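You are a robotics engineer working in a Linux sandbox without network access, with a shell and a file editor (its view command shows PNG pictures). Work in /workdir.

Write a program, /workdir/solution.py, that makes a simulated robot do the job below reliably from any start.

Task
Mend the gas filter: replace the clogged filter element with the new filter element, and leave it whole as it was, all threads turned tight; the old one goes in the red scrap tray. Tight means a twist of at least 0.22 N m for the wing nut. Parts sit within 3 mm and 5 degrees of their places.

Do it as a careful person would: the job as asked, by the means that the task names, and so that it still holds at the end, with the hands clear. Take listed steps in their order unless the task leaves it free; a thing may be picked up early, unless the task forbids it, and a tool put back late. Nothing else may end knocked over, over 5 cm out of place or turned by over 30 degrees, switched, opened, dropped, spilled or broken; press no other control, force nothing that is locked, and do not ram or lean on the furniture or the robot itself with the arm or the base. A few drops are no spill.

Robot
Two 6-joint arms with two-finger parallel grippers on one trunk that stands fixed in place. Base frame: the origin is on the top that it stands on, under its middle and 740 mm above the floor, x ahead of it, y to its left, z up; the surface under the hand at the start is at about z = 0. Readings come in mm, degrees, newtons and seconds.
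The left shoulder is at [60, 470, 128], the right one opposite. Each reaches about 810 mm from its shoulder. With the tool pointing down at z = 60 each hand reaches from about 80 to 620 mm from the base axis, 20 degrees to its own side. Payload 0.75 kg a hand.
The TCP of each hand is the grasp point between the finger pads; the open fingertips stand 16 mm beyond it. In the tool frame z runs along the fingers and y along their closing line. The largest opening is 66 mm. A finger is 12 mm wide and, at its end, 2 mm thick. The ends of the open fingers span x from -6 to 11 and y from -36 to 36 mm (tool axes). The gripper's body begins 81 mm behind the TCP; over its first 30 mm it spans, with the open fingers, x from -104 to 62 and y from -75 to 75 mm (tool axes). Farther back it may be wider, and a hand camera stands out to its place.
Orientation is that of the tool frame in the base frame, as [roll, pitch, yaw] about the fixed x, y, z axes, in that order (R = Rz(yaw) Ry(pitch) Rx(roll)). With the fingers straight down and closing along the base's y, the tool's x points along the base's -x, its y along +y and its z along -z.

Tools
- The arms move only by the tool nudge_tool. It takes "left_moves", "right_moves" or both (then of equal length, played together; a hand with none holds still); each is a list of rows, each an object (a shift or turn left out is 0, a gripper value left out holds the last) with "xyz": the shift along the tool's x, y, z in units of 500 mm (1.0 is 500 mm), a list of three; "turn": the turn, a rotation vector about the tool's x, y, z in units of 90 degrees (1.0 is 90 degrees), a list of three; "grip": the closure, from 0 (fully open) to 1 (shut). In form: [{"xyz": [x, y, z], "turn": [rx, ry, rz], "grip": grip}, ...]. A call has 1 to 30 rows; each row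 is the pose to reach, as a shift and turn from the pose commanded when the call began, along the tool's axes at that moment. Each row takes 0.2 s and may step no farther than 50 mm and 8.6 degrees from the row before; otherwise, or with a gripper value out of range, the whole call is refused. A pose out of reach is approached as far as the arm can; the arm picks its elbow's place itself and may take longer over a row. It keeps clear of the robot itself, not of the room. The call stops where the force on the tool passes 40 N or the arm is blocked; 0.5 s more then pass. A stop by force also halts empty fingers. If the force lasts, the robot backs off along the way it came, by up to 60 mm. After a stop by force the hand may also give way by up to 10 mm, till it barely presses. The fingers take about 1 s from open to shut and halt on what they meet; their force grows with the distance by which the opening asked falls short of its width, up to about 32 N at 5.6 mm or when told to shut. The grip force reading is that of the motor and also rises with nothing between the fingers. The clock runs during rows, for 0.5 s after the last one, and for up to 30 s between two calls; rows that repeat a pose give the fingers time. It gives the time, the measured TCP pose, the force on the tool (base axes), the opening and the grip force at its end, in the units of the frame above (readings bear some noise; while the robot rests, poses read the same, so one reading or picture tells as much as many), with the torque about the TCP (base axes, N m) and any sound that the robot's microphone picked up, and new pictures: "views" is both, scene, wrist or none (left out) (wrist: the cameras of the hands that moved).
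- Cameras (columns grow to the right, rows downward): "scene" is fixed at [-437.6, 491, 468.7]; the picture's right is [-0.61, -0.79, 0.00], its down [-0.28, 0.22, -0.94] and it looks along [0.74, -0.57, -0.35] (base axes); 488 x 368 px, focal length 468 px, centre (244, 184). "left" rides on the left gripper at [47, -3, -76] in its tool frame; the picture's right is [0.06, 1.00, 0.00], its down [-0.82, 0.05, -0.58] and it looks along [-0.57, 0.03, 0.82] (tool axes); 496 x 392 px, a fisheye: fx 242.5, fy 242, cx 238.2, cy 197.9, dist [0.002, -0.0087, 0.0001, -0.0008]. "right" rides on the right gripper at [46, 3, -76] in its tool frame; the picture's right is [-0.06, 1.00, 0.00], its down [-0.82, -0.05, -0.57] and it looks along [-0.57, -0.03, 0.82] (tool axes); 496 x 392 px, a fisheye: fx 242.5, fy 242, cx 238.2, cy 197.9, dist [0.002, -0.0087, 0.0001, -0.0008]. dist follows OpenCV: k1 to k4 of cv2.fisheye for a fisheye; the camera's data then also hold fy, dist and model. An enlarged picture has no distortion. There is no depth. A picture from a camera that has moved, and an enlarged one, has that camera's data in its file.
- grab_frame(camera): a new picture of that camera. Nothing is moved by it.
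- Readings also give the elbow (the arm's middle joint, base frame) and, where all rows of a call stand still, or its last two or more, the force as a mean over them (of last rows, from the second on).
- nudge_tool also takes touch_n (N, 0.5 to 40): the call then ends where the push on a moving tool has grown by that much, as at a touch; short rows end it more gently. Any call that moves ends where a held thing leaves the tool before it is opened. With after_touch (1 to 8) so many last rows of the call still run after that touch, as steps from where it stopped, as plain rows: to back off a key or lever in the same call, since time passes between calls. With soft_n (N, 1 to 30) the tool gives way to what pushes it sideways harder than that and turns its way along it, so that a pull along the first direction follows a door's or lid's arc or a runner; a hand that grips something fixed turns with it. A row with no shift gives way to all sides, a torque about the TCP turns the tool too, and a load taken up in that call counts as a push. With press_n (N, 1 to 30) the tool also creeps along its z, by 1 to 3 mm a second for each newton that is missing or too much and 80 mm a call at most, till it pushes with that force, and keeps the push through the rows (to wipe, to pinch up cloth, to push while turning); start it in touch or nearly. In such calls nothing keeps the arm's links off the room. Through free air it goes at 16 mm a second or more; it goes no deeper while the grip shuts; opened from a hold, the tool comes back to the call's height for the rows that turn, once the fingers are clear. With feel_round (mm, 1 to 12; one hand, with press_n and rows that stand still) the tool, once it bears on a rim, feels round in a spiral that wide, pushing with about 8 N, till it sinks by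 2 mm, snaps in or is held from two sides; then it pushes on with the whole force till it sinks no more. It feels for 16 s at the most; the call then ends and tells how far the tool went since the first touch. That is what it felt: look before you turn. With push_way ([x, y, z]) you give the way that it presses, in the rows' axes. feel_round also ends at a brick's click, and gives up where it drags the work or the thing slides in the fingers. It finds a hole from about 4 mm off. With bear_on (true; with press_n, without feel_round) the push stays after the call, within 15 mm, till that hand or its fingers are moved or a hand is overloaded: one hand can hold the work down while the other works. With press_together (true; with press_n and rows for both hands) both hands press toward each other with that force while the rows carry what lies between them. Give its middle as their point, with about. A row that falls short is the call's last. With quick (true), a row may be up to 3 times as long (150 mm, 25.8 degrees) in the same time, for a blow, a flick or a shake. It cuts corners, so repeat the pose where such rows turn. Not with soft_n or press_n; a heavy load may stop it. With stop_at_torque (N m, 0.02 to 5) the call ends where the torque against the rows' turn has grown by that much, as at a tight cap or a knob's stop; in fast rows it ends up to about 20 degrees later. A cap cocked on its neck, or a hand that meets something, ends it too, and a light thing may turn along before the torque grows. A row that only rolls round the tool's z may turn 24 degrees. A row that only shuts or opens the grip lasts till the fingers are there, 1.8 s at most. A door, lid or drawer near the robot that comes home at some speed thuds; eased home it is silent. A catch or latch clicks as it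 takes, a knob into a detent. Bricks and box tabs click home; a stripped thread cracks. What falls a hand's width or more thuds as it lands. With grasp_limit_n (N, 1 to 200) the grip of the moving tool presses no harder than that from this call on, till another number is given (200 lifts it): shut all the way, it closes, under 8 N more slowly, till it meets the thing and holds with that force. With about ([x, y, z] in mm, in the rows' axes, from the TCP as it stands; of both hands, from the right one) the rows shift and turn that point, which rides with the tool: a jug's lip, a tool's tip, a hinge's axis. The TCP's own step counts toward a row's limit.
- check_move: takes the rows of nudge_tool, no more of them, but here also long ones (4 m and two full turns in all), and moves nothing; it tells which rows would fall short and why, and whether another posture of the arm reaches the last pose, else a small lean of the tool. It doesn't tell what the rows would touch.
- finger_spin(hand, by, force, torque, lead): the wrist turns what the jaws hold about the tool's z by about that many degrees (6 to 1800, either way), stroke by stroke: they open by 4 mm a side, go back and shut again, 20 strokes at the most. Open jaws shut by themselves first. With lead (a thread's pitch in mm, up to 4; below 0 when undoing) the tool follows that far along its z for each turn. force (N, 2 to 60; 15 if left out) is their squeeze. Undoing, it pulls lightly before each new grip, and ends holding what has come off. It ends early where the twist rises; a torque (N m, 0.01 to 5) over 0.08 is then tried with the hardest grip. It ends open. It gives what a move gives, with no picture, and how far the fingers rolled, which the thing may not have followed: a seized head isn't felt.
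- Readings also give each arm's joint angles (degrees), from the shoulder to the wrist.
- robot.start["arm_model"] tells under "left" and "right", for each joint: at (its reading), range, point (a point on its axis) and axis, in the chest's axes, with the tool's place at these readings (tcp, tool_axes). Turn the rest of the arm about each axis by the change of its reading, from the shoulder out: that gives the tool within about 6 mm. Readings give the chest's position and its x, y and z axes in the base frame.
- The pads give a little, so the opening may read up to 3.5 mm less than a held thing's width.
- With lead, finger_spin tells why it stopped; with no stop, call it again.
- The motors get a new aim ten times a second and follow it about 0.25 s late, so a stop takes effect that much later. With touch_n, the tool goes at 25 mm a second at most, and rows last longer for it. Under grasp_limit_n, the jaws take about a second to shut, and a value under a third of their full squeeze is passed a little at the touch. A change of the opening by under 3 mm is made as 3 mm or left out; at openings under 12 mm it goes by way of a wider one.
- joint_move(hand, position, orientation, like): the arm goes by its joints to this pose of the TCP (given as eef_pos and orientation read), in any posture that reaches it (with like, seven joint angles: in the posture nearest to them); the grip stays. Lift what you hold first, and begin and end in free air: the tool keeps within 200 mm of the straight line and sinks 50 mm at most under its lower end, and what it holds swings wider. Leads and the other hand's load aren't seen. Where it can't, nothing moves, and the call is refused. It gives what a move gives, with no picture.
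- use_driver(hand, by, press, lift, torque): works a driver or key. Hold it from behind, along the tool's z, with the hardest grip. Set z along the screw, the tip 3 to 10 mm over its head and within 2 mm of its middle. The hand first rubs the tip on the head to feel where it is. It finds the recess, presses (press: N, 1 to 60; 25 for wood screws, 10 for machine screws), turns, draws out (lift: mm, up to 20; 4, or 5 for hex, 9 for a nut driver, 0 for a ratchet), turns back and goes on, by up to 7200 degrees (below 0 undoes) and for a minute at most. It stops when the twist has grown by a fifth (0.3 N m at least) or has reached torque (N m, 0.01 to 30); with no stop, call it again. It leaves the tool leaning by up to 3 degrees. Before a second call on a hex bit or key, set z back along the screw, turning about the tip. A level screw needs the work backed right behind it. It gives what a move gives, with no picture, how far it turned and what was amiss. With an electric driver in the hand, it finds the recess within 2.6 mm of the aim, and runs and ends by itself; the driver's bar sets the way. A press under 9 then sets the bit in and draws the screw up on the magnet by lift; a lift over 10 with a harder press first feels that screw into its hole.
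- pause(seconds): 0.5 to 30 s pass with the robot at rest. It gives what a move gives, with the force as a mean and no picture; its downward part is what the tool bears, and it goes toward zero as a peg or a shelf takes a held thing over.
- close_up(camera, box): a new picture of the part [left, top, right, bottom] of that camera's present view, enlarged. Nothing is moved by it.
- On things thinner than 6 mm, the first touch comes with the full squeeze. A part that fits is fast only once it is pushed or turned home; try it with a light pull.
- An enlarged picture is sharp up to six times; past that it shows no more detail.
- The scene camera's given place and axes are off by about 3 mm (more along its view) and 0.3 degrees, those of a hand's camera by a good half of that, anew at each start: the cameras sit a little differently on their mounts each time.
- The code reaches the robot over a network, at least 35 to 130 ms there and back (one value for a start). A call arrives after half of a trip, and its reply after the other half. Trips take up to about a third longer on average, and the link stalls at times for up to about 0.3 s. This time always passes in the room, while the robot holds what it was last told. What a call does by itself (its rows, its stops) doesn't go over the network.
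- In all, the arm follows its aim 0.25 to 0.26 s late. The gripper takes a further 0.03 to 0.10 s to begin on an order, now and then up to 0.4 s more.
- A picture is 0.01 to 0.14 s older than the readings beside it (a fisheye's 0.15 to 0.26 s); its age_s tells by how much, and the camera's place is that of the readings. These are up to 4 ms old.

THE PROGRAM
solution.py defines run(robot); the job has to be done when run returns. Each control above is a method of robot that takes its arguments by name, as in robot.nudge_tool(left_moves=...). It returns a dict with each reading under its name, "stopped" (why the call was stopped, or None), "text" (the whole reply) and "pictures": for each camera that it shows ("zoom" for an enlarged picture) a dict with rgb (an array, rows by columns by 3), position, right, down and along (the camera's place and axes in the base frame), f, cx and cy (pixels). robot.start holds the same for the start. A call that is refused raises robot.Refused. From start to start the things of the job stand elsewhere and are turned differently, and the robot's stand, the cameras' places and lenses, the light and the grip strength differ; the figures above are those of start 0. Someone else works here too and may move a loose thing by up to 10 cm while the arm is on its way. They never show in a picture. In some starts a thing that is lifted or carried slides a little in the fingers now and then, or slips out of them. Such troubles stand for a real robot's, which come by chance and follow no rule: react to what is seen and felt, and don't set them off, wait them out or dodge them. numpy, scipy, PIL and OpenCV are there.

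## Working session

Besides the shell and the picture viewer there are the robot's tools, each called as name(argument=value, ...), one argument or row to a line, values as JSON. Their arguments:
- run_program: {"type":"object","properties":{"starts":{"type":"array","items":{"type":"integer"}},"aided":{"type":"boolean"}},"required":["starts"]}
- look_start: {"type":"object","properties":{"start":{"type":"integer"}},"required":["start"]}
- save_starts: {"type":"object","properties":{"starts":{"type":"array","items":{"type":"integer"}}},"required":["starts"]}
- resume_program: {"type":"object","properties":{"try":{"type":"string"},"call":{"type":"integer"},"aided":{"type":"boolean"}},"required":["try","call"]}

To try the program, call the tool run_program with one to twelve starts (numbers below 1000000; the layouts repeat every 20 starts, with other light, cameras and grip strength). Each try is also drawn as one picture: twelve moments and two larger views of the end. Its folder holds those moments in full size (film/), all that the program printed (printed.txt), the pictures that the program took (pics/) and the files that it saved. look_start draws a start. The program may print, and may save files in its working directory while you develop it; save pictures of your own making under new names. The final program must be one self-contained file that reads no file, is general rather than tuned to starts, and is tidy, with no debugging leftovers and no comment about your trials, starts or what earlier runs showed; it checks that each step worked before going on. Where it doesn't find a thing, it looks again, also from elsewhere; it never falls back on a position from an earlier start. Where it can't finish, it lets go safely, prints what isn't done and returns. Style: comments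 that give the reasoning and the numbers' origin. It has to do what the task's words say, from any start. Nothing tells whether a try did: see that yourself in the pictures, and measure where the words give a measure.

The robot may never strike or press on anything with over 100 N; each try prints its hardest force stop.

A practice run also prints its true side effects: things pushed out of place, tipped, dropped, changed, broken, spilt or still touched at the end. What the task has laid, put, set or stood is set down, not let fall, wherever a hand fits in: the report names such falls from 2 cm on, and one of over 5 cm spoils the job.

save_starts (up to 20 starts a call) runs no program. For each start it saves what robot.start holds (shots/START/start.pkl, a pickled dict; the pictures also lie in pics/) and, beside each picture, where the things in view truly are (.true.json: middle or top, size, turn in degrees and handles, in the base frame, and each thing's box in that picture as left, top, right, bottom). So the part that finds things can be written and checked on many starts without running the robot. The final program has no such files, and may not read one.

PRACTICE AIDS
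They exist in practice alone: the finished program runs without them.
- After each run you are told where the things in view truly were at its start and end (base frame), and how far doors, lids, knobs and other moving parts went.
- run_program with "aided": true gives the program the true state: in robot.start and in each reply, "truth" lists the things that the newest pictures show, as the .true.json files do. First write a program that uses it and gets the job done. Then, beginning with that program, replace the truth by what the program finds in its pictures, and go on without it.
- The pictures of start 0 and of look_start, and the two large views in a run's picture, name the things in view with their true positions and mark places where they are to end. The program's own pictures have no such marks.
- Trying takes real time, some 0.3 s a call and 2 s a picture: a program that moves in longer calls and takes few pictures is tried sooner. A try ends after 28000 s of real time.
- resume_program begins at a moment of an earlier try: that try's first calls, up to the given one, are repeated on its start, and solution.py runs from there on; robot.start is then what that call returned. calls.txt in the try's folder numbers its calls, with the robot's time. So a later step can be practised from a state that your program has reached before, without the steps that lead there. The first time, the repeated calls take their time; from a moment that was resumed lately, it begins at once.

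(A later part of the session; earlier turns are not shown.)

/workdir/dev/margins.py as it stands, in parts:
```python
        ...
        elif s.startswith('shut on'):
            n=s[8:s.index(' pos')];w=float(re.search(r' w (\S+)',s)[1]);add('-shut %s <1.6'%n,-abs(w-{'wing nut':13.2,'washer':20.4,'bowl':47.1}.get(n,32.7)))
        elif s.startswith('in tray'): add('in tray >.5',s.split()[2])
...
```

run_program(
  starts=[175,176,177,178,179,180,181,182,183,184,214,213],
)

```text
start 175: the program ran to its end; ended at 688 s after 550 calls; force stops 0; side effects: none; picture: runs/036_start175/film.png
truly, at the start (base frame, mm): new filter element middle [145.0, -307.0, 16.0], turned -49.0 degrees; filter bowl middle [220.0, -160.0, 77.0], turned -90.0 degrees; red fibre washer middle [220.0, -160.0, 101.0], turned -90.0 degrees; wing nut middle [220.0, -160.0, 112.0], turned -90.0 degrees; scrap top [203.0, 117.0, 4.0], turned -124.0 degrees; washer stand middle [280.0, -400.0, 13.0], turned -90.0 degrees; pipe tee middle [610.0, 400.0, 24.0], turned -65.0 degrees; leaflet middle [517.0, -107.0, 133.0], turned -81.0 degrees
truly, at the end (base frame, mm): filter bowl middle [220.0, -160.0, 77.0], turned -90.0 degrees; red fibre washer middle [221.0, -159.0, 101.0], turned -125.0 degrees; wing nut middle [220.0, -160.0, 112.0], turned -12.0 degrees; clogged filter element middle [206.0, 123.0, 20.0], turned -161.0 degrees; scrap top [203.0, 117.0, 4.0], turned -124.0 degrees; washer stand middle [280.0, -400.0, 13.0], turned -90.0 degrees; leaflet middle [517.0, -107.0, 133.0], turned -81.0 degrees; pipe tee middle [610.0, 400.0, 24.0], turned -65.0 degrees; red scrap tray middle [203.0, 117.0, 15.0], turned -124.0 degrees
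The wing nut is tight, with a twist of about 0.40 N m.
The filter is mended.

start 176: the program ran to its end; ended at 755 s after 596 calls; force stops 0; side effects: none; picture: runs/036_start176/film.png
truly, at the start (base frame, mm): new filter element middle [224.0, -190.0, 16.0], turned -145.0 degrees; filter bowl middle [270.0, -60.0, 77.0], turned -90.0 degrees; red fibre washer middle [270.0, -60.0, 101.0], turned -90.0 degrees; wing nut middle [270.0, -60.0, 112.0], turned -90.0 degrees; scrap top [169.0, 193.0, 4.0], turned -117.0 degrees; leaflet middle [521.0, -48.0, 133.0], turned -99.0 degrees; red scrap tray middle [169.0, 193.0, 15.0], turned -117.0 degrees; washer stand middle [330.0, -300.0, 13.0], turned -90.0 degrees
truly, at the end (base frame, mm): new filter element middle [270.0, -60.0, 70.0], turned -147.0 degrees; filter bowl middle [270.0, -60.0, 77.0], turned -94.0 degrees; red fibre washer middle [270.0, -59.0, 101.0], turned -95.0 degrees; wing nut middle [270.0, -60.0, 112.0], turned -11.0 degrees; clogged filter element middle [166.0, 191.0, 20.0], turned -164.0 degrees; scrap top [168.0, 190.0, 4.0], turned -117.0 degrees; washer stand middle [331.0, -300.0, 13.0], turned -90.0 degrees; leaflet middle [521.0, -48.0, 133.0], turned -99.0 degrees; red scrap tray middle [168.0, 190.0, 15.0], turned -117.0 degrees
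The wing nut is tight, with a twist of about 0.36 N m.
The filter is mended.

start 177: the program ran to its end; ended at 692 s after 549 calls; force stops 0; side effects: none; picture: runs/036_start177/film.png
truly, at the start (base frame, mm): new filter element middle [107.0, -307.0, 16.0], turned 17.0 degrees; filter bowl middle [270.0, -160.0, 77.0], turned -90.0 degrees; red fibre washer middle [270.0, -160.0, 101.0], turned -90.0 degrees; wing nut middle [270.0, -160.0, 112.0], turned -90.0 degrees; washer stand middle [330.0, -400.0, 13.0], turned -90.0 degrees; pipe tee middle [661.0, 400.0, 24.0], turned -65.0 degrees; leaflet middle [456.0, -126.0, 133.0], turned -87.0 degrees
truly, at the end (base frame, mm): filter bowl middle [270.0, -159.0, 77.0], turned -93.0 degrees; red fibre washer middle [270.0, -160.0, 101.0], turned -91.0 degrees; wing nut middle [270.0, -160.0, 112.0], turned -21.0 degrees; clogged filter element middle [148.0, 133.0, 20.0], turned -108.0 degrees; scrap top [146.0, 128.0, 4.0], turned -110.0 degrees; leaflet middle [456.0, -126.0, 133.0], turned -87.0 degrees; washer stand middle [329.0, -400.0, 13.0], turned -90.0 degrees; pipe tee middle [661.0, 400.0, 24.0], turned -65.0 degrees
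The wing nut is tight, with a twist of about 0.37 N m.
The filter is mended.

start 178: the program ran to its end; ended at 709 s after 564 calls; force stops 0; side effects: none; picture: runs/036_start178/film.png
truly, at the start (base frame, mm): new filter element middle [321.0, -61.0, 16.0], turned -103.0 degrees; filter bowl middle [220.0, -110.0, 77.0], turned -90.0 degrees; red fibre washer middle [220.0, -110.0, 101.0], turned -90.0 degrees; wing nut middle [220.0, -110.0, 112.0], turned -90.0 degrees; scrap top [117.0, 151.0, 4.0], turned -60.0 degrees; leaflet middle [518.0, -42.0, 133.0], turned -108.0 degrees; red scrap tray middle [117.0, 151.0, 15.0], turned -60.0 degrees; washer stand middle [280.0, -350.0, 13.0], turned -90.0 degrees
truly, at the end (base frame, mm): new filter element middle [220.0, -110.0, 70.0], turned -149.0 degrees; filter bowl middle [220.0, -109.0, 77.0], turned -89.0 degrees; red fibre washer middle [220.0, -110.0, 101.0], turned -92.0 degrees; wing nut middle [220.0, -110.0, 112.0], turned -8.0 degrees; clogged filter element middle [118.0, 155.0, 20.0], turned -16.0 degrees; scrap top [117.0, 151.0, 4.0], turned -60.0 degrees; washer stand middle [280.0, -350.0, 13.0], turned -90.0 degrees; leaflet middle [518.0, -42.0, 133.0], turned -108.0 degrees; red scrap tray middle [117.0, 151.0, 15.0], turned -60.0 degrees; pipe tee middle [611.0, 450.0, 24.0], turned -65.0 degrees
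The wing nut is tight, with a twist of about 0.36 N m.
The filter is mended.

start 179: the program ran to its end; ended at 676 s after 554 calls; force stops 0; side effects: none; picture: runs/036_start179/film.png
truly, at the start (base frame, mm): new filter element middle [211.0, -302.0, 16.0], turned 105.0 degrees; filter bowl middle [220.0, -160.0, 77.0], turned -90.0 degrees; red fibre washer middle [220.0, -160.0, 101.0], turned -90.0 degrees; wing nut middle [220.0, -160.0, 112.0], turned -90.0 degrees; scrap top [131.0, 130.0, 4.0], turned -118.0 degrees; washer stand middle [280.0, -400.0, 13.0], turned -90.0 degrees; pipe tee middle [611.0, 400.0, 24.0], turned -65.0 degrees
truly, at the end (base frame, mm): filter bowl middle [220.0, -160.0, 77.0], turned -91.0 degrees; red fibre washer middle [219.0, -160.0, 101.0], turned -91.0 degrees; wing nut middle [220.0, -160.0, 112.0], turned -9.0 degrees; clogged filter element middle [131.0, 133.0, 20.0], turned -108.0 degrees; scrap top [131.0, 130.0, 4.0], turned -118.0 degrees; washer stand middle [278.0, -400.0, 13.0], turned -90.0 degrees; pipe tee middle [611.0, 400.0, 24.0], turned -65.0 degrees; leaflet middle [533.0, -38.0, 133.0], turned -70.0 degrees
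The wing nut is tight, with a twist of about 0.39 N m.
The filter is mended.

start 180: the program ran to its end; ended at 792 s after 606 calls; force stops 0; side effects: none; picture: runs/036_start180/film.png
truly, at the start (base frame, mm): new filter element middle [367.0, -25.0, 16.0], turned 37.0 degrees; filter bowl middle [270.0, -60.0, 77.0], turned -90.0 degrees; red fibre washer middle [270.0, -60.0, 101.0], turned -90.0 degrees; wing nut middle [270.0, -60.0, 112.0], turned -90.0 degrees; scrap top [159.0, 147.0, 4.0], turned -82.0 degrees; leaflet middle [546.0, 30.0, 133.0], turned -78.0 degrees; red scrap tray middle [159.0, 147.0, 15.0], turned -82.0 degrees; washer stand middle [330.0, -300.0, 13.0], turned -90.0 degrees
truly, at the end (base frame, mm): new filter element middle [270.0, -60.0, 70.0], turned 18.0 degrees; filter bowl middle [270.0, -60.0, 77.0], turned -86.0 degrees; red fibre washer middle [270.0, -59.0, 101.0], turned -90.0 degrees; wing nut middle [270.0, -60.0, 112.0], turned -11.0 degrees; clogged filter element middle [159.0, 149.0, 20.0], turned -56.0 degrees; scrap top [159.0, 147.0, 4.0], turned -82.0 degrees; washer stand middle [329.0, -300.0, 13.0], turned -90.0 degrees; leaflet middle [546.0, 30.0, 133.0], turned -78.0 degrees; red scrap tray middle [159.0, 147.0, 15.0], turned -82.0 degrees
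The wing nut is tight, with a twist of about 0.38 N m.
The filter is mended.

start 181: the program ran to its end; ended at 729 s after 564 calls; force stops 0; side effects: none; picture: runs/036_start181/film.png
truly, at the start (base frame, mm): new filter element middle [173.0, -227.0, 16.0], turned -140.0 degrees; filter bowl middle [170.0, -60.0, 77.0], turned -90.0 degrees; red fibre washer middle [170.0, -60.0, 101.0], turned -90.0 degrees; wing nut middle [170.0, -60.0, 112.0], turned -90.0 degrees; scrap top [102.0, 165.0, 4.0], turned -111.0 degrees; leaflet middle [421.0, -52.0, 133.0], turned -88.0 degrees; washer stand middle [230.0, -300.0, 13.0], turned -90.0 degrees; red scrap tray middle [102.0, 165.0, 15.0], turned -111.0 degrees
truly, at the end (base frame, mm): new filter element middle [170.0, -60.0, 70.0], turned -142.0 degrees; filter bowl middle [170.0, -60.0, 77.0], turned -19.0 degrees; red fibre washer middle [170.0, -59.0, 101.0], turned -90.0 degrees; wing nut middle [170.0, -60.0, 112.0], turned 1.0 degrees; clogged filter element middle [104.0, 176.0, 20.0], turned -156.0 degrees; scrap top [102.0, 165.0, 4.0], turned -111.0 degrees; washer stand middle [230.0, -300.0, 13.0], turned -90.0 degrees; leaflet middle [421.0, -52.0, 133.0], turned -88.0 degrees; red scrap tray middle [102.0, 165.0, 15.0], turned -111.0 degrees; pipe tee middle [561.0, 500.0, 24.0], turned -65.0 degrees
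The wing nut is tight, with a twist of about 0.36 N m.
The filter is mended.

start 182: the program ran to its end; ended at 773 s after 637 calls; force stops 0; side effects: none; picture: runs/036_start182/film.png
truly, at the start (base frame, mm): new filter element middle [169.0, -346.0, 16.0], turned 70.0 degrees; filter bowl middle [220.0, -160.0, 77.0], turned -90.0 degrees; red fibre washer middle [220.0, -160.0, 101.0], turned -90.0 degrees; wing nut middle [220.0, -160.0, 112.0], turned -90.0 degrees; scrap top [194.0, 79.0, 4.0], turned -115.0 degrees; washer stand middle [280.0, -400.0, 13.0], turned -90.0 degrees; leaflet middle [511.0, -67.0, 133.0], turned -71.0 degrees; pipe tee middle [611.0, 400.0, 24.0], turned -65.0 degrees
truly, at the end (base frame, mm): filter bowl middle [220.0, -159.0, 77.0], turned -83.0 degrees; red fibre washer middle [221.0, -161.0, 101.0], turned -90.0 degrees; wing nut middle [220.0, -160.0, 112.0], turned -16.0 degrees; clogged filter element middle [194.0, 82.0, 20.0], turned -73.0 degrees; scrap top [194.0, 79.0, 4.0], turned -115.0 degrees; washer stand middle [278.0, -400.0, 13.0], turned -90.0 degrees; leaflet middle [511.0, -67.0, 133.0], turned -71.0 degrees; red scrap tray middle [194.0, 79.0, 15.0], turned -115.0 degrees; pipe tee middle [611.0, 400.0, 24.0], turned -65.0 degrees
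The wing nut is tight, with a twist of about 0.37 N m.
The filter is mended.

start 183: the program ran to its end; ended at 719 s after 582 calls; force stops 0; side effects: none; picture: runs/036_start183/film.png
truly, at the start (base frame, mm): new filter element middle [308.0, -163.0, 16.0], turned -82.0 degrees; filter bowl middle [270.0, -60.0, 77.0], turned -90.0 degrees; red fibre washer middle [270.0, -60.0, 101.0], turned -90.0 degrees; wing nut middle [270.0, -60.0, 112.0], turned -90.0 degrees; scrap top [316.0, 162.0, 4.0], turned -79.0 degrees; red scrap tray middle [316.0, 162.0, 15.0], turned -79.0 degrees; washer stand middle [330.0, -300.0, 13.0], turned -90.0 degrees; leaflet middle [538.0, 60.0, 133.0], turned -79.0 degrees
truly, at the end (base frame, mm): new filter element middle [269.0, -60.0, 70.0], turned -38.0 degrees; filter bowl middle [271.0, -60.0, 77.0], turned -90.0 degrees; red fibre washer middle [269.0, -60.0, 101.0], turned -90.0 degrees; wing nut middle [270.0, -60.0, 112.0], turned -12.0 degrees; clogged filter element middle [316.0, 165.0, 20.0], turned -38.0 degrees; scrap top [316.0, 161.0, 4.0], turned -79.0 degrees; washer stand middle [330.0, -300.0, 13.0], turned -90.0 degrees; leaflet middle [538.0, 60.0, 133.0], turned -79.0 degrees; red scrap tray middle [316.0, 161.0, 15.0], turned -79.0 degrees
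The wing nut is tight, with a twist of about 0.37 N m.
The filter is mended.

start 184: the program ran to its end; ended at 706 s after 576 calls; force stops 0; side effects: none; picture: runs/036_start184/film.png
truly, at the start (base frame, mm): new filter element middle [158.0, -249.0, 16.0], turned 173.0 degrees; filter bowl middle [170.0, -110.0, 77.0], turned -90.0 degrees; red fibre washer middle [170.0, -110.0, 101.0], turned -90.0 degrees; wing nut middle [170.0, -110.0, 112.0], turned -90.0 degrees; pipe tee middle [560.0, 450.0, 24.0], turned -65.0 degrees; washer stand middle [230.0, -350.0, 13.0], turned -90.0 degrees; length of timber middle [560.0, -570.0, 19.0], turned -94.0 degrees
truly, at the end (base frame, mm): filter bowl middle [170.0, -109.0, 77.0], turned -89.0 degrees; red fibre washer middle [170.0, -110.0, 101.0], turned -91.0 degrees; wing nut middle [170.0, -110.0, 112.0], turned -5.0 degrees; clogged filter element middle [112.0, 176.0, 20.0], turned -57.0 degrees; scrap top [108.0, 181.0, 4.0], turned -55.0 degrees; pipe tee middle [560.0, 450.0, 24.0], turned -65.0 degrees; washer stand middle [230.0, -350.0, 13.0], turned -90.0 degrees; leaflet middle [361.0, 20.0, 133.0], turned -95.0 degrees; red scrap tray middle [108.0, 181.0, 15.0], turned -55.0 degrees
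The wing nut is tight, with a twist of about 0.37 N m.
The filter is mended.

start 214: the program ran to its end; ended at 834 s after 669 calls; force stops 0; side effects: none; picture: runs/036_start214/film.png
truly, at the start (base frame, mm): new filter element middle [227.0, -148.0, 16.0], turned -49.0 degrees; filter bowl middle [270.0, 40.0, 77.0], turned -90.0 degrees; red fibre washer middle [270.0, 40.0, 101.0], turned -90.0 degrees; wing nut middle [270.0, 40.0, 112.0], turned -90.0 degrees; scrap top [139.0, 223.0, 4.0], turned -122.0 degrees; washer stand middle [330.0, -200.0, 13.0], turned -90.0 degrees; red scrap tray middle [139.0, 223.0, 15.0], turned -122.0 degrees; leaflet middle [568.0, 137.0, 133.0], turned -73.0 degrees
truly, at the end (base frame, mm): new filter element middle [270.0, 40.0, 70.0], turned -47.0 degrees; filter bowl middle [270.0, 40.0, 77.0], turned -90.0 degrees; red fibre washer middle [270.0, 39.0, 101.0], turned -96.0 degrees; wing nut middle [270.0, 40.0, 112.0], turned -25.0 degrees; clogged filter element middle [136.0, 226.0, 20.0], turned 4.0 degrees; scrap top [139.0, 223.0, 4.0], turned -122.0 degrees; washer stand middle [330.0, -200.0, 13.0], turned -90.0 degrees; leaflet middle [568.0, 137.0, 133.0], turned -73.0 degrees; red scrap tray middle [139.0, 223.0, 15.0], turned -122.0 degrees
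The wing nut is tight, with a twist of about 0.37 N m.
The filter is mended.

start 213: the program ran to its end; ended at 784 s after 625 calls; force stops 0; side effects: none; picture: runs/036_start213/film.png
truly, at the start (base frame, mm): new filter element middle [366.0, -23.0, 16.0], turned -163.0 degrees; filter bowl middle [270.0, -60.0, 77.0], turned -90.0 degrees; red fibre washer middle [270.0, -60.0, 101.0], turned -90.0 degrees; wing nut middle [270.0, -60.0, 112.0], turned -90.0 degrees; scrap top [212.0, 194.0, 4.0], turned -123.0 degrees; leaflet middle [538.0, -78.0, 133.0], turned -92.0 degrees; red scrap tray middle [212.0, 194.0, 15.0], turned -123.0 degrees; washer stand middle [330.0, -300.0, 13.0], turned -90.0 degrees
truly, at the end (base frame, mm): new filter element middle [270.0, -60.0, 70.0], turned 18.0 degrees; filter bowl middle [271.0, -60.0, 77.0], turned -126.0 degrees; red fibre washer middle [271.0, -59.0, 101.0], turned -89.0 degrees; wing nut middle [270.0, -60.0, 112.0], turned -16.0 degrees; clogged filter element middle [215.0, 200.0, 20.0], turned 23.0 degrees; scrap top [212.0, 194.0, 4.0], turned -123.0 degrees; washer stand middle [330.0, -300.0, 13.0], turned -90.0 degrees; leaflet middle [538.0, -78.0, 133.0], turned -92.0 degrees; red scrap tray middle [212.0, 194.0, 15.0], turned -123.0 degrees
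The wing nut is tight, with a twist of about 0.37 N m.
The filter is mended.
```

```bash
cd /workdir && grep -H MISHAP runs/036_start*/dbg.txt | cut -c1-160; sed -i "s/n=s\[8:s.index(' pos')\]/n=s[8:s.index(' pos')].split(' (')[0]/" dev/margins.py; python3 dev/margins.py 035 036 | cut -c1-170
```

```text
runs/036_start182/dbg.txt:[360] MISHAP a part slipped out of the fingers 
runs/036_start182/dbg.txt:[384] MISHAP a part slipped out of the fingers 
fingers >30                            n   30 med  45.00  worst 16.00 036/180@5  17.00 035/168@5  20.00 035/172@4
grip bowl >60                          n  100 med 231.00  worst 195.00 035/165@380  198.00 035/174@253  199.00 036/182@383
grip clogged element >60               n   48 med 157.00  worst 106.00 036/184@268  115.00 036/178@261  126.00 036/180@294
grip new element >60                   n   54 med 406.00  worst 300.00 036/184@309  303.00 036/177@302  313.00 035/170@357
grip washer >60                        n   98 med 159.00  worst 126.00 036/177@382  130.00 036/175@388  131.00 035/167@390
grip wing nut >60                      n   74 med 115.00  worst 94.00 035/167@157  98.00 035/173@539  100.00 035/193@509
in tray >.5                            n   24 med   1.00  worst 0.95 035/168@285  0.96 035/167@275  0.96 035/169@278
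leaflet >.85                           n   24 med   1.33  worst 1.22 035/174@51  1.22 036/176@50  1.22 036/178@43
left <1                                n   24 med   0.08  worst 0.54 035/173@638  0.10 036/180@566  0.09 036/182@597
lower k <12                            n  287 med   1.00  worst 7.00 035/169@360  7.00 036/214@424  6.00 035/169@359
measure bowl dxy <11                   n   78 med   0.91  worst 6.10 036/182@394  4.48 036/182@370  2.75 035/173@389
measure bowl dz <8                     n   78 med   1.36  worst 4.57 036/213@238  4.03 035/193@238  3.59 036/184@347
measure bowl share0 >.55               n   78 med   0.94  worst 0.71 035/166@327  0.76 035/166@227  0.80 035/172@237
measure bowl share1 >.3                n   78 med   1.00  worst 0.44 036/213@238  0.50 035/167@235  0.50 036/182@248
measure new element dxy <11            n   83 med   1.31  worst 11.76 036/182@31  5.48 036/213@293  4.80 035/169@285
measure new element dz <8              n   83 med   0.99  worst 2.66 036/180@34  2.66 036/213@332  2.51 036/176@37
measure new element share0 >.55        n   83 med   1.00  worst 0.77 036/183@31  0.82 035/172@34  1.00 035/165@31
measure new element share1 >.3         n   83 med   1.00  worst 0.83 035/172@34  0.89 036/183@31  1.00 035/165@31
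measure washer dxy <11                 n   75 med   0.75  worst 4.45 035/170@210  3.62 036/213@429  3.19 035/173@473
measure washer dz <8                   n   75 med   0.31  worst 1.08 036/176@214  1.08 036/177@205  1.03 036/213@429
measure washer share0 >.55             n   75 med   1.00  worst 0.93 036/213@202  0.97 035/165@409  0.97 035/169@381
measure washer stand dxy <11           n   75 med   1.57  worst 12.35 036/177@34  7.91 035/165@35  7.67 035/166@33
measure washer stand dz <8             n   75 med   1.36  worst 5.07 035/169@182  3.38 035/165@198  3.04 036/175@39
measure washer stand share0 >.55       n   75 med   0.98  worst 0.55 036/177@34  0.61 035/166@33  0.68 035/165@35
measure wing nut dxy <11               n   74 med   0.55  worst 2.72 036/213@480  2.68 035/193@487  2.55 036/213@476
measure wing nut dz <8                 n   74 med   0.47  worst 2.00 035/173@166  1.44 036/177@163  1.43 036/213@163
measure wing nut share0 >.55           n   74 med   0.81  worst 0.64 036/182@168  0.66 036/182@494  0.69 035/168@433
measure wing nut share1 >.3            n   74 med   1.00  worst 1.00 035/165@174  1.00 035/165@452  1.00 035/165@458
miss tries                             n    1 med   5.00  worst 5.00 035/194@510
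on_stud bowl >.55                      n   25 med   0.89  worst 0.76 036/178@362  0.78 035/173@466  0.79 035/167@369
on_stud bowl z <3                      n   25 med   0.20  worst 6.36 035/173@425  1.43 036/182@441  1.40 036/177@362
on_stud new element >.55               n   24 med   0.94  worst 0.92 035/169@323  0.92 036/184@326  0.93 036/183@327
on_stud new element z <3               n   24 med   0.67  worst 1.07 035/168@333  1.07 035/170@380  0.89 036/178@319
on_stud washer >.55                    n   24 med   1.00  worst 1.00 035/165@445  1.00 035/166@401  1.00 035/167@412
on_stud washer z <3                    n   24 med   0.25  worst 0.51 036/184@429  0.49 035/166@401  0.47 035/165@445
over <8                                n   75 med  -0.00  worst 5.40 036/213@234  3.90 036/213@159  2.40 035/193@234
pulled off >5                          n   24 med  15.80  worst 9.40 035/170@150  10.40 035/167@147  10.60 035/172@144
pulled stays <5                        n   98 med   0.10  worst 0.90 035/194@158  0.90 035/194@166  0.80 035/173@139
shut bowl <1.6                         n   51 med   0.10  worst 0.50 036/182@406  0.30 035/167@341  0.30 036/181@344
shut clogged element <1.6              n   24 med   0.50  worst 0.60 035/166@236  0.60 035/170@303  0.60 035/174@272
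shut new element <1.6                  n   27 med   0.20  worst 0.50 035/169@295  0.50 035/171@292  0.50 035/193@345
shut washer <1.6                       n   49 med   0.40  worst 0.80 035/172@410  0.60 036/179@170  0.60 036/179@379
shut wing nut <1.6                     n  617 med   0.20  worst 7.50 036/214@573  6.20 036/214@68  0.30 035/166@104
sight hits0 >50                        n  425 med 221.00  worst 171.00 035/174@467  174.00 036/214@507  179.00 035/166@399
sight off                              n  305 med   0.26  worst 0.91 036/214@507  0.86 035/173@374  0.85 036/213@496
sight sum >90                          n  425 med 350.00  worst 265.00 035/174@467  279.00 036/214@507  280.00 036/177@400
valve hits >25                         n   26 med  41.00  worst 8.00 035/174@9  12.00 036/176@9  29.00 035/168@12
valve share0 >.6                       n   26 med   0.84  worst 0.45 035/174@9  0.50 036/176@9  0.65 035/194@9
wings >22                              n  113 med  37.58  worst 3.48 035/170@474  5.70 035/170@468  30.97 036/181@50
```

run_program(
  starts=[185,186,187,188,189,190,191,192,195,196,197,198],
)

```text
start 185: the program ran to its end; ended at 900 s after 692 calls; force stops 1, the hardest at 40 N; side effects: none; picture: runs/037_start185/film.png
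truly, at the start (base frame, mm): new filter element middle [89.0, -261.0, 16.0], turned 122.0 degrees; filter bowl middle [220.0, -60.0, 77.0], turned -90.0 degrees; red fibre washer middle [220.0, -60.0, 101.0], turned -90.0 degrees; wing nut middle [220.0, -60.0, 112.0], turned -90.0 degrees; scrap top [121.0, 240.0, 4.0], turned -107.0 degrees; leaflet middle [470.0, 65.0, 133.0], turned -96.0 degrees; washer stand middle [280.0, -300.0, 13.0], turned -90.0 degrees; red scrap tray middle [121.0, 240.0, 15.0], turned -107.0 degrees
truly, at the end (base frame, mm): filter bowl middle [220.0, -59.0, 77.0], turned -90.0 degrees; red fibre washer middle [220.0, -60.0, 101.0], turned -90.0 degrees; wing nut middle [220.0, -60.0, 112.0], turned -7.0 degrees; clogged filter element middle [117.0, 244.0, 20.0], turned -168.0 degrees; scrap top [119.0, 236.0, 4.0], turned -106.0 degrees; washer stand middle [278.0, -301.0, 13.0], turned -90.0 degrees; leaflet middle [470.0, 65.0, 133.0], turned -96.0 degrees; red scrap tray middle [119.0, 236.0, 15.0], turned -106.0 degrees; pipe tee middle [611.0, 500.0, 24.0], turned -65.0 degrees
The wing nut is tight, with a twist of about 0.36 N m.
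The filter is mended.

start 186: the program ran to its end; ended at 818 s after 650 calls; force stops 0; side effects: none; picture: runs/037_start186/film.png
truly, at the start (base frame, mm): new filter element middle [92.0, -67.0, 16.0], turned 54.0 degrees; filter bowl middle [220.0, -110.0, 77.0], turned -90.0 degrees; red fibre washer middle [220.0, -110.0, 101.0], turned -90.0 degrees; wing nut middle [220.0, -110.0, 112.0], turned -90.0 degrees; scrap top [125.0, 181.0, 4.0], turned -94.0 degrees; leaflet middle [483.0, -11.0, 133.0], turned -82.0 degrees; washer stand middle [280.0, -350.0, 13.0], turned -90.0 degrees; red scrap tray middle [125.0, 181.0, 15.0], turned -94.0 degrees
truly, at the end (base frame, mm): new filter element middle [220.0, -109.0, 70.0], turned -55.0 degrees; filter bowl middle [220.0, -110.0, 77.0], turned -90.0 degrees; red fibre washer middle [220.0, -110.0, 101.0], turned -91.0 degrees; wing nut middle [220.0, -110.0, 112.0], turned -18.0 degrees; clogged filter element middle [121.0, 175.0, 20.0], turned -95.0 degrees; scrap top [125.0, 181.0, 4.0], turned -94.0 degrees; washer stand middle [281.0, -350.0, 13.0], turned -90.0 degrees; leaflet middle [483.0, -11.0, 133.0], turned -82.0 degrees; red scrap tray middle [125.0, 181.0, 15.0], turned -94.0 degrees; pipe tee middle [610.0, 450.0, 24.0], turned -65.0 degrees
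The wing nut is tight, with a twist of about 0.37 N m.
The filter is mended.

start 187: the program ran to its end; ended at 721 s after 563 calls; force stops 0; side effects: none; picture: runs/037_start187/film.png
truly, at the start (base frame, mm): new filter element middle [180.0, -336.0, 16.0], turned 58.0 degrees; filter bowl middle [170.0, -160.0, 77.0], turned -90.0 degrees; red fibre washer middle [170.0, -160.0, 101.0], turned -90.0 degrees; wing nut middle [170.0, -160.0, 112.0], turned -90.0 degrees; scrap top [170.0, 98.0, 4.0], turned -94.0 degrees; washer stand middle [230.0, -400.0, 13.0], turned -90.0 degrees; pipe tee middle [561.0, 400.0, 24.0], turned -65.0 degrees; leaflet middle [417.0, -75.0, 133.0], turned -83.0 degrees; length of timber middle [560.0, -620.0, 19.0], turned -94.0 degrees
truly, at the end (base frame, mm): filter bowl middle [170.0, -160.0, 77.0], turned -90.0 degrees; red fibre washer middle [170.0, -160.0, 101.0], turned -120.0 degrees; wing nut middle [170.0, -160.0, 112.0], turned -5.0 degrees; clogged filter element middle [173.0, 100.0, 20.0], turned -89.0 degrees; scrap top [170.0, 98.0, 4.0], turned -94.0 degrees; washer stand middle [229.0, -401.0, 13.0], turned -90.0 degrees; pipe tee middle [561.0, 400.0, 24.0], turned -65.0 degrees; leaflet middle [417.0, -75.0, 133.0], turned -83.0 degrees; red scrap tray middle [170.0, 98.0, 15.0], turned -94.0 degrees
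The wing nut is tight, with a twist of about 0.37 N m.
The filter is mended.

start 188: the program ran to its end; ended at 743 s after 570 calls; force stops 0; side effects: none; picture: runs/037_start188/film.png
truly, at the start (base frame, mm): new filter element middle [323.0, -218.0, 16.0], turned -21.0 degrees; filter bowl middle [270.0, -60.0, 77.0], turned -90.0 degrees; red fibre washer middle [270.0, -60.0, 101.0], turned -90.0 degrees; wing nut middle [270.0, -60.0, 112.0], turned -90.0 degrees; scrap top [155.0, 174.0, 4.0], turned -106.0 degrees; washer stand middle [330.0, -300.0, 13.0], turned -90.0 degrees; red scrap tray middle [155.0, 174.0, 15.0], turned -106.0 degrees; leaflet middle [570.0, -78.0, 133.0], turned -77.0 degrees
truly, at the end (base frame, mm): new filter element middle [270.0, -61.0, 70.0], turned -21.0 degrees; filter bowl middle [270.0, -60.0, 77.0], turned -90.0 degrees; red fibre washer middle [270.0, -59.0, 101.0], turned -94.0 degrees; wing nut middle [270.0, -60.0, 112.0], turned -12.0 degrees; clogged filter element middle [152.0, 166.0, 20.0], turned -88.0 degrees; scrap top [155.0, 174.0, 4.0], turned -106.0 degrees; washer stand middle [329.0, -301.0, 13.0], turned -90.0 degrees; leaflet middle [570.0, -78.0, 133.0], turned -77.0 degrees; red scrap tray middle [155.0, 174.0, 15.0], turned -106.0 degrees
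The wing nut is tight, with a twist of about 0.36 N m.
The filter is mended.

start 189: the program ran to its end; ended at 694 s after 534 calls; force stops 0; side effects: none; picture: runs/037_start189/film.png
truly, at the start (base frame, mm): new filter element middle [41.0, -159.0, 16.0], turned -29.0 degrees; filter bowl middle [220.0, -110.0, 77.0], turned -90.0 degrees; red fibre washer middle [220.0, -110.0, 101.0], turned -90.0 degrees; wing nut middle [220.0, -110.0, 112.0], turned -90.0 degrees; scrap top [197.0, 136.0, 4.0], turned -56.0 degrees; red scrap tray middle [197.0, 136.0, 15.0], turned -56.0 degrees; leaflet middle [500.0, -103.0, 133.0], turned -107.0 degrees; washer stand middle [280.0, -350.0, 13.0], turned -90.0 degrees
truly, at the end (base frame, mm): filter bowl middle [219.0, -110.0, 77.0], turned -90.0 degrees; red fibre washer middle [220.0, -110.0, 101.0], turned -90.0 degrees; wing nut middle [220.0, -110.0, 112.0], turned -14.0 degrees; clogged filter element middle [193.0, 137.0, 20.0], turned -44.0 degrees; scrap top [197.0, 136.0, 4.0], turned -56.0 degrees; washer stand middle [280.0, -350.0, 13.0], turned -90.0 degrees; leaflet middle [500.0, -103.0, 133.0], turned -107.0 degrees; red scrap tray middle [197.0, 136.0, 15.0], turned -56.0 degrees; pipe tee middle [611.0, 450.0, 24.0], turned -65.0 degrees
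The wing nut is tight, with a twist of about 0.38 N m.
The filter is mended.

start 190: the program ran to its end; ended at 699 s after 560 calls; force stops 1, the hardest at 40 N; side effects: none; picture: runs/037_start190/film.png
truly, at the start (base frame, mm): new filter element middle [186.0, -286.0, 16.0], turned -115.0 degrees; filter bowl middle [270.0, -160.0, 77.0], turned -90.0 degrees; red fibre washer middle [270.0, -160.0, 101.0], turned -90.0 degrees; wing nut middle [270.0, -160.0, 112.0], turned -90.0 degrees; scrap top [157.0, 88.0, 4.0], turned -117.0 degrees; washer stand middle [330.0, -400.0, 13.0], turned -90.0 degrees
truly, at the end (base frame, mm): filter bowl middle [270.0, -159.0, 77.0], turned -89.0 degrees; red fibre washer middle [270.0, -159.0, 101.0], turned -86.0 degrees; wing nut middle [270.0, -160.0, 112.0], turned -23.0 degrees; clogged filter element middle [162.0, 98.0, 20.0], turned -93.0 degrees; scrap top [157.0, 88.0, 4.0], turned -117.0 degrees; washer stand middle [329.0, -399.0, 13.0], turned -90.0 degrees; leaflet middle [493.0, -44.0, 133.0], turned -100.0 degrees; red scrap tray middle [157.0, 88.0, 15.0], turned -117.0 degrees
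The wing nut is tight, with a twist of about 0.38 N m.
The filter is mended.

start 191: the program ran to its end; ended at 772 s after 570 calls; force stops 0; side effects: none; picture: runs/037_start191/film.png
truly, at the start (base frame, mm): new filter element middle [72.0, -127.0, 16.0], turned 34.0 degrees; filter bowl middle [270.0, -60.0, 77.0], turned -90.0 degrees; red fibre washer middle [270.0, -60.0, 101.0], turned -90.0 degrees; wing nut middle [270.0, -60.0, 112.0], turned -90.0 degrees; scrap top [175.0, 186.0, 4.0], turned -91.0 degrees; leaflet middle [530.0, -71.0, 133.0], turned -84.0 degrees; red scrap tray middle [175.0, 186.0, 15.0], turned -91.0 degrees; washer stand middle [330.0, -300.0, 13.0], turned -90.0 degrees
truly, at the end (base frame, mm): new filter element middle [270.0, -60.0, 70.0], turned 35.0 degrees; filter bowl middle [271.0, -60.0, 77.0], turned -90.0 degrees; red fibre washer middle [270.0, -59.0, 101.0], turned -86.0 degrees; wing nut middle [270.0, -60.0, 112.0], turned -17.0 degrees; clogged filter element middle [174.0, 175.0, 20.0], turned -89.0 degrees; scrap top [175.0, 186.0, 4.0], turned -91.0 degrees; washer stand middle [330.0, -299.0, 13.0], turned -90.0 degrees; leaflet middle [530.0, -71.0, 133.0], turned -84.0 degrees; red scrap tray middle [175.0, 186.0, 15.0], turned -91.0 degrees
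The wing nut is tight, with a twist of about 0.36 N m.
The filter is mended.

start 192: the program ran to its end; ended at 775 s after 598 calls; force stops 0; side effects: none; picture: runs/037_start192/film.png
truly, at the start (base frame, mm): new filter element middle [264.0, -180.0, 16.0], turned 39.0 degrees; filter bowl middle [170.0, -160.0, 77.0], turned -90.0 degrees; red fibre washer middle [170.0, -160.0, 101.0], turned -90.0 degrees; wing nut middle [170.0, -160.0, 112.0], turned -90.0 degrees; washer stand middle [230.0, -400.0, 13.0], turned -90.0 degrees; pipe tee middle [561.0, 400.0, 24.0], turned -65.0 degrees; leaflet middle [446.0, -144.0, 133.0], turned -103.0 degrees; length of timber middle [560.0, -620.0, 19.0], turned -94.0 degrees
truly, at the end (base frame, mm): filter bowl middle [170.0, -160.0, 77.0], turned -90.0 degrees; red fibre washer middle [170.0, -160.0, 101.0], turned -90.0 degrees; wing nut middle [170.0, -160.0, 112.0], turned -7.0 degrees; clogged filter element middle [128.0, 135.0, 20.0], turned -91.0 degrees; scrap top [126.0, 131.0, 4.0], turned -76.0 degrees; washer stand middle [229.0, -399.0, 13.0], turned -90.0 degrees; pipe tee middle [561.0, 400.0, 24.0], turned -65.0 degrees; leaflet middle [446.0, -144.0, 133.0], turned -103.0 degrees; red scrap tray middle [126.0, 131.0, 15.0], turned -76.0 degrees
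The wing nut is tight, with a twist of about 0.36 N m.
The filter is mended.

start 195: the program ran to its end; ended at 665 s after 551 calls; force stops 0; side effects: none; picture: runs/037_start195/film.png
truly, at the start (base frame, mm): new filter element middle [145.0, -307.0, 16.0], turned -49.0 degrees; filter bowl middle [220.0, -160.0, 77.0], turned -90.0 degrees; red fibre washer middle [220.0, -160.0, 101.0], turned -90.0 degrees; wing nut middle [220.0, -160.0, 112.0], turned -90.0 degrees; scrap top [203.0, 117.0, 4.0], turned -124.0 degrees; washer stand middle [280.0, -400.0, 13.0], turned -90.0 degrees; pipe tee middle [611.0, 400.0, 24.0], turned -65.0 degrees; leaflet middle [517.0, -107.0, 133.0], turned -81.0 degrees; length of timber middle [610.0, -620.0, 19.0], turned -94.0 degrees
truly, at the end (base frame, mm): filter bowl middle [221.0, -160.0, 77.0], turned -90.0 degrees; red fibre washer middle [220.0, -160.0, 101.0], turned -91.0 degrees; wing nut middle [220.0, -160.0, 112.0], turned -13.0 degrees; clogged filter element middle [205.0, 121.0, 20.0], turned -110.0 degrees; scrap top [203.0, 117.0, 4.0], turned -124.0 degrees; washer stand middle [280.0, -401.0, 13.0], turned -90.0 degrees; pipe tee middle [611.0, 400.0, 24.0], turned -65.0 degrees; leaflet middle [517.0, -107.0, 133.0], turned -81.0 degrees; red scrap tray middle [203.0, 117.0, 15.0], turned -124.0 degrees
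The wing nut is tight, with a twist of about 0.37 N m.
The filter is mended.

start 196: the program ran to its end; ended at 701 s after 569 calls; force stops 0; side effects: none; picture: runs/037_start196/film.png
truly, at the start (base frame, mm): new filter element middle [224.0, -190.0, 16.0], turned -145.0 degrees; filter bowl middle [270.0, -60.0, 77.0], turned -90.0 degrees; red fibre washer middle [270.0, -60.0, 101.0], turned -90.0 degrees; wing nut middle [270.0, -60.0, 112.0], turned -90.0 degrees; scrap top [169.0, 193.0, 4.0], turned -117.0 degrees; washer stand middle [330.0, -300.0, 13.0], turned -90.0 degrees; red scrap tray middle [169.0, 193.0, 15.0], turned -117.0 degrees; leaflet middle [521.0, -48.0, 133.0], turned -99.0 degrees
truly, at the end (base frame, mm): new filter element middle [270.0, -60.0, 70.0], turned -147.0 degrees; filter bowl middle [270.0, -60.0, 77.0], turned -91.0 degrees; red fibre washer middle [269.0, -60.0, 101.0], turned -131.0 degrees; wing nut middle [270.0, -60.0, 112.0], turned -14.0 degrees; clogged filter element middle [169.0, 190.0, 20.0], turned 179.0 degrees; scrap top [169.0, 191.0, 4.0], turned -117.0 degrees; washer stand middle [329.0, -300.0, 13.0], turned -90.0 degrees; leaflet middle [521.0, -48.0, 133.0], turned -99.0 degrees; red scrap tray middle [169.0, 191.0, 15.0], turned -117.0 degrees
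The wing nut is tight, with a twist of about 0.40 N m.
The filter is mended.

start 197: the program ran to its end; ended at 684 s after 541 calls; force stops 0; side effects: none; picture: runs/037_start197/film.png
truly, at the start (base frame, mm): new filter element middle [107.0, -307.0, 16.0], turned 17.0 degrees; filter bowl middle [270.0, -160.0, 77.0], turned -90.0 degrees; red fibre washer middle [270.0, -160.0, 101.0], turned -90.0 degrees; wing nut middle [270.0, -160.0, 112.0], turned -90.0 degrees; scrap top [146.0, 128.0, 4.0], turned -110.0 degrees; washer stand middle [330.0, -400.0, 13.0], turned -90.0 degrees; leaflet middle [456.0, -126.0, 133.0], turned -87.0 degrees
truly, at the end (base frame, mm): filter bowl middle [270.0, -160.0, 77.0], turned -90.0 degrees; red fibre washer middle [269.0, -159.0, 101.0], turned -68.0 degrees; wing nut middle [270.0, -160.0, 112.0], turned -16.0 degrees; clogged filter element middle [149.0, 136.0, 20.0], turned -107.0 degrees; scrap top [146.0, 128.0, 4.0], turned -110.0 degrees; leaflet middle [456.0, -126.0, 133.0], turned -87.0 degrees; washer stand middle [330.0, -400.0, 13.0], turned -90.0 degrees
The wing nut is tight, with a twist of about 0.37 N m.
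The filter is mended.

start 198: the program ran to its end; ended at 761 s after 580 calls; force stops 0; side effects: none; picture: runs/037_start198/film.png
truly, at the start (base frame, mm): new filter element middle [321.0, -61.0, 16.0], turned -103.0 degrees; filter bowl middle [220.0, -110.0, 77.0], turned -90.0 degrees; red fibre washer middle [220.0, -110.0, 101.0], turned -90.0 degrees; wing nut middle [220.0, -110.0, 112.0], turned -90.0 degrees; scrap top [117.0, 151.0, 4.0], turned -60.0 degrees; washer stand middle [280.0, -350.0, 13.0], turned -90.0 degrees; leaflet middle [518.0, -42.0, 133.0], turned -108.0 degrees; red scrap tray middle [117.0, 151.0, 15.0], turned -60.0 degrees
truly, at the end (base frame, mm): new filter element middle [220.0, -110.0, 70.0], turned -150.0 degrees; filter bowl middle [220.0, -109.0, 77.0], turned -90.0 degrees; red fibre washer middle [220.0, -109.0, 101.0], turned -90.0 degrees; wing nut middle [220.0, -110.0, 112.0], turned -12.0 degrees; clogged filter element middle [120.0, 148.0, 20.0], turned -65.0 degrees; scrap top [117.0, 151.0, 4.0], turned -60.0 degrees; washer stand middle [278.0, -350.0, 13.0], turned -90.0 degrees; leaflet middle [518.0, -42.0, 133.0], turned -108.0 degrees; pipe tee middle [610.0, 450.0, 24.0], turned -65.0 degrees; red scrap tray middle [117.0, 151.0, 15.0], turned -60.0 degrees
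The wing nut is tight, with a twist of about 0.39 N m.
The filter is mended.
```

```bash
cd /workdir; grep -H MISHAP runs/037_start*/dbg.txt | cut -c1-140; for s in 185 190; do echo "== $s"; n=$(grep -n "force on the tool" runs/037_start$s/dbg.txt | head -1 | cut -d: -f1); sed -n "$((n-7)),$((n+6))p" runs/037_start$s/dbg.txt | cut -c1-190; done
```

```text
runs/037_start185/dbg.txt:[495] MISHAP not found: wing nut 
== 185
[523]   shut on wing nut (high -0.5) pos [  12.41 -200.06   16.63] rot [ -0.21  -0.03 -34.39] F [0.2 0.6 0.8] T [ 0.17  0.11 -0.07] w 13.0 32.8 q6 134.46 t 637.6 
[526]     [-0.58 -0.02  0.32  0.14  0.06 -0.54] [21 37 27 22] [-0.72 -0.02  0.48  0.13  0.92 -1.06] [21 37 25 29] 
[526] grip wing nut [-0.58 -0.02  0.32  0.14  0.06 -0.54] origin [ 1.58 -0.05 17.29] [21 37 27 22] [0.25 1.   0.96 0.58] [0.17 0.03 0.29 0.21 0.28 0.17] fits/119_grip.jpg data/120_grip.pkl
[536] sight [-0.24  0.14  0.06 -0.14  0.36  0.04] [184  27  14  22   6   8   0  14  16] [0.19 0.21 0.13 0.08 0.09 0.04] fits/121_sight.jpg
[538]     [ 0.42 -0.04 -0.73 -0.02 -0.28  0.22] [22 37 22 23] [-0.7  -0.08  1.14 -0.06 -0.07  0.05] [21 34 28 27] 
[538] grip wing nut [ 0.42 -0.04 -0.73 -0.02 -0.28  0.22] origin [ 1.96 -0.08 16.56] [22 37 22 23] [0.26 1.   0.76 0.61] [0.22 0.03 0.4  0.19 0.28 0.13] fits/122_grip.jpg data/123_grip.pkl
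[548]   over stud [0.75 2.34 3.18] [0.9 1.1 3.6] 
[549]   >> nudge_tool stopped in row 3 (right hand): the force on the tool passed its limit at 40 N (the readings are from after the stop); the commanded pose is now the measured one ['stopp
[549]   over stud [0.96 0.19 1.33] [0.3 0.6 0. ] 
[550]   rolled pos [208.87 -54.45 126.18] rot [ -0.    -0.25 -70.58] F [1.7 3.1 0.6] T [-0.06  0.06  0.07] w 13.0 32.8 q6 139.7 t 676.8 
[552]   pulled 10.7 pos [208.53 -57.18 136.9 ] rot [ -0.97  -0.67 -71.13] F [ 0.8  1.  -4.8] T [ 0.24 -0.01  0.02] w 13.0 33.6 q6 140.23 t 680.3 
[558] sight [-0.32 -0.06 -0.09 -0.07  0.32  0.  ] [188  26   8  20   8   8   0  14  18] [0.19 0.21 0.13 0.08 0.08 0.04] fits/124_sight.jpg
[560]     [-0.23  0.01 -0.25  0.04 -0.04 -0.52] [21 36 21 25] [-1.42 -0.07  1.68 -0.08  0.46 -0.71] [21 33 27 22] 
[560] grip wing nut [-0.23  0.01 -0.25  0.04 -0.04 -0.52] origin [ 1.72 -0.07 16.31] [21 36 21 25] [0.25 0.97 0.75 0.66] [0.23 0.03 0.41 0.2  0.28 0.14] fits/125_grip.jpg data/126_grip.pkl
== 190
[424] measure wing nut [ 120.01 -157.55   -1.22  156.39] [ 1.14 -0.89 -0.39] [47 28 18 27] [0.75 1.   0.82 0.96] [0.17 0.03 0.4  0.2 ] fits/088_measure.jpg data/089_measure.pkl
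[429]   shut on wing nut (high 0.0) pos [ 123.58 -156.99   16.29] rot [ 0.15 -0.29 -0.81] F [ 1.1  2.5 -0.2] T [ 0.04  0.1  -0.05] w 12.9 33.2 q6 80.83 t 499.8 
[432]     [-0.1   0.02 -0.66  0.04 -0.5   0.58] [27 37 23 36] [-0.12  0.02 -0.64  0.06 -0.65  0.61] [26 37 23 36] 
[432] grip wing nut [-0.1   0.02 -0.66  0.04 -0.5   0.58] origin [ 3.47  0.01 16.83] [27 37 23 36] [0.32 1.   0.79 0.95] [0.18 0.03 0.34 0.18 0.22 0.12] fits/090_grip.jpg data/091_grip.pkl
[440] sight [-0.53  0.12  0.02 -0.38  0.3   0.09] [204  26   7  18   8  10   0  18  16] [0.18 0.22 0.11 0.08 0.08 0.03] fits/092_sight.jpg
[442]     [-0.08  0.    0.22  0.1  -0.06 -0.54] [18 36 23 30] [-0.18 -0.01  0.41  0.06 -0.19 -0.61] [19 36 23 30] 
[442] grip wing nut [-0.08  0.    0.22  0.1  -0.06 -0.54] origin [ 3.38  0.   17.05] [18 36 23 30] [0.22 1.   0.82 0.79] [0.18 0.03 0.34 0.19 0.25 0.13] fits/093_grip.jpg data/094_grip.pkl
[444]   >> nudge_tool stopped in row 11 (right hand): the force on the tool passed its limit at 40 N (the readings are from after the stop); the commanded pose is now the measured one ['stop
[444]   over stud [ 0.66 -0.09  1.18] [0.2 0.2 1.3] 
[445]   over stud [ 0.54 -0.26 -0.  ] [-0.6  0.1 14.8] 
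[446]   rolled pos [ 273.97 -157.72  124.92] rot [  0.15  -0.61 -83.81] F [-1.1 -0.4  8.4] T [ 0.14 -0.16  0.08] w 12.9 33.4 q6 140.47 t 528.6 
[448]   pulled 0.1 pos [ 273.86 -157.62  125.01] rot [  0.06  -0.69 -84.31] F [ 0.5 -0.1 -7.3] T [ 0.3  -0.09  0.03] w 12.9 33.2 q6 141.04 t 532.0 
[454]   shut on wing nut (high 0.6) pos [ 276.16 -152.52  125.52] rot [ 0.35  0.29 51.37] F [ 0.1 -1.4 -0.2] T [-0.1  -0.04  0.02] w 12.9 32.9 q6 4.6 t 539.1 
[455]   rolled pos [ 273.1  -157.13  124.95] rot [  -0.84    0.02 -113.22] F [2.4 2.1 2.3] T [-0.16  0.08  0.04] w 12.9 33.1 q6 169.28 t 543.3 
```

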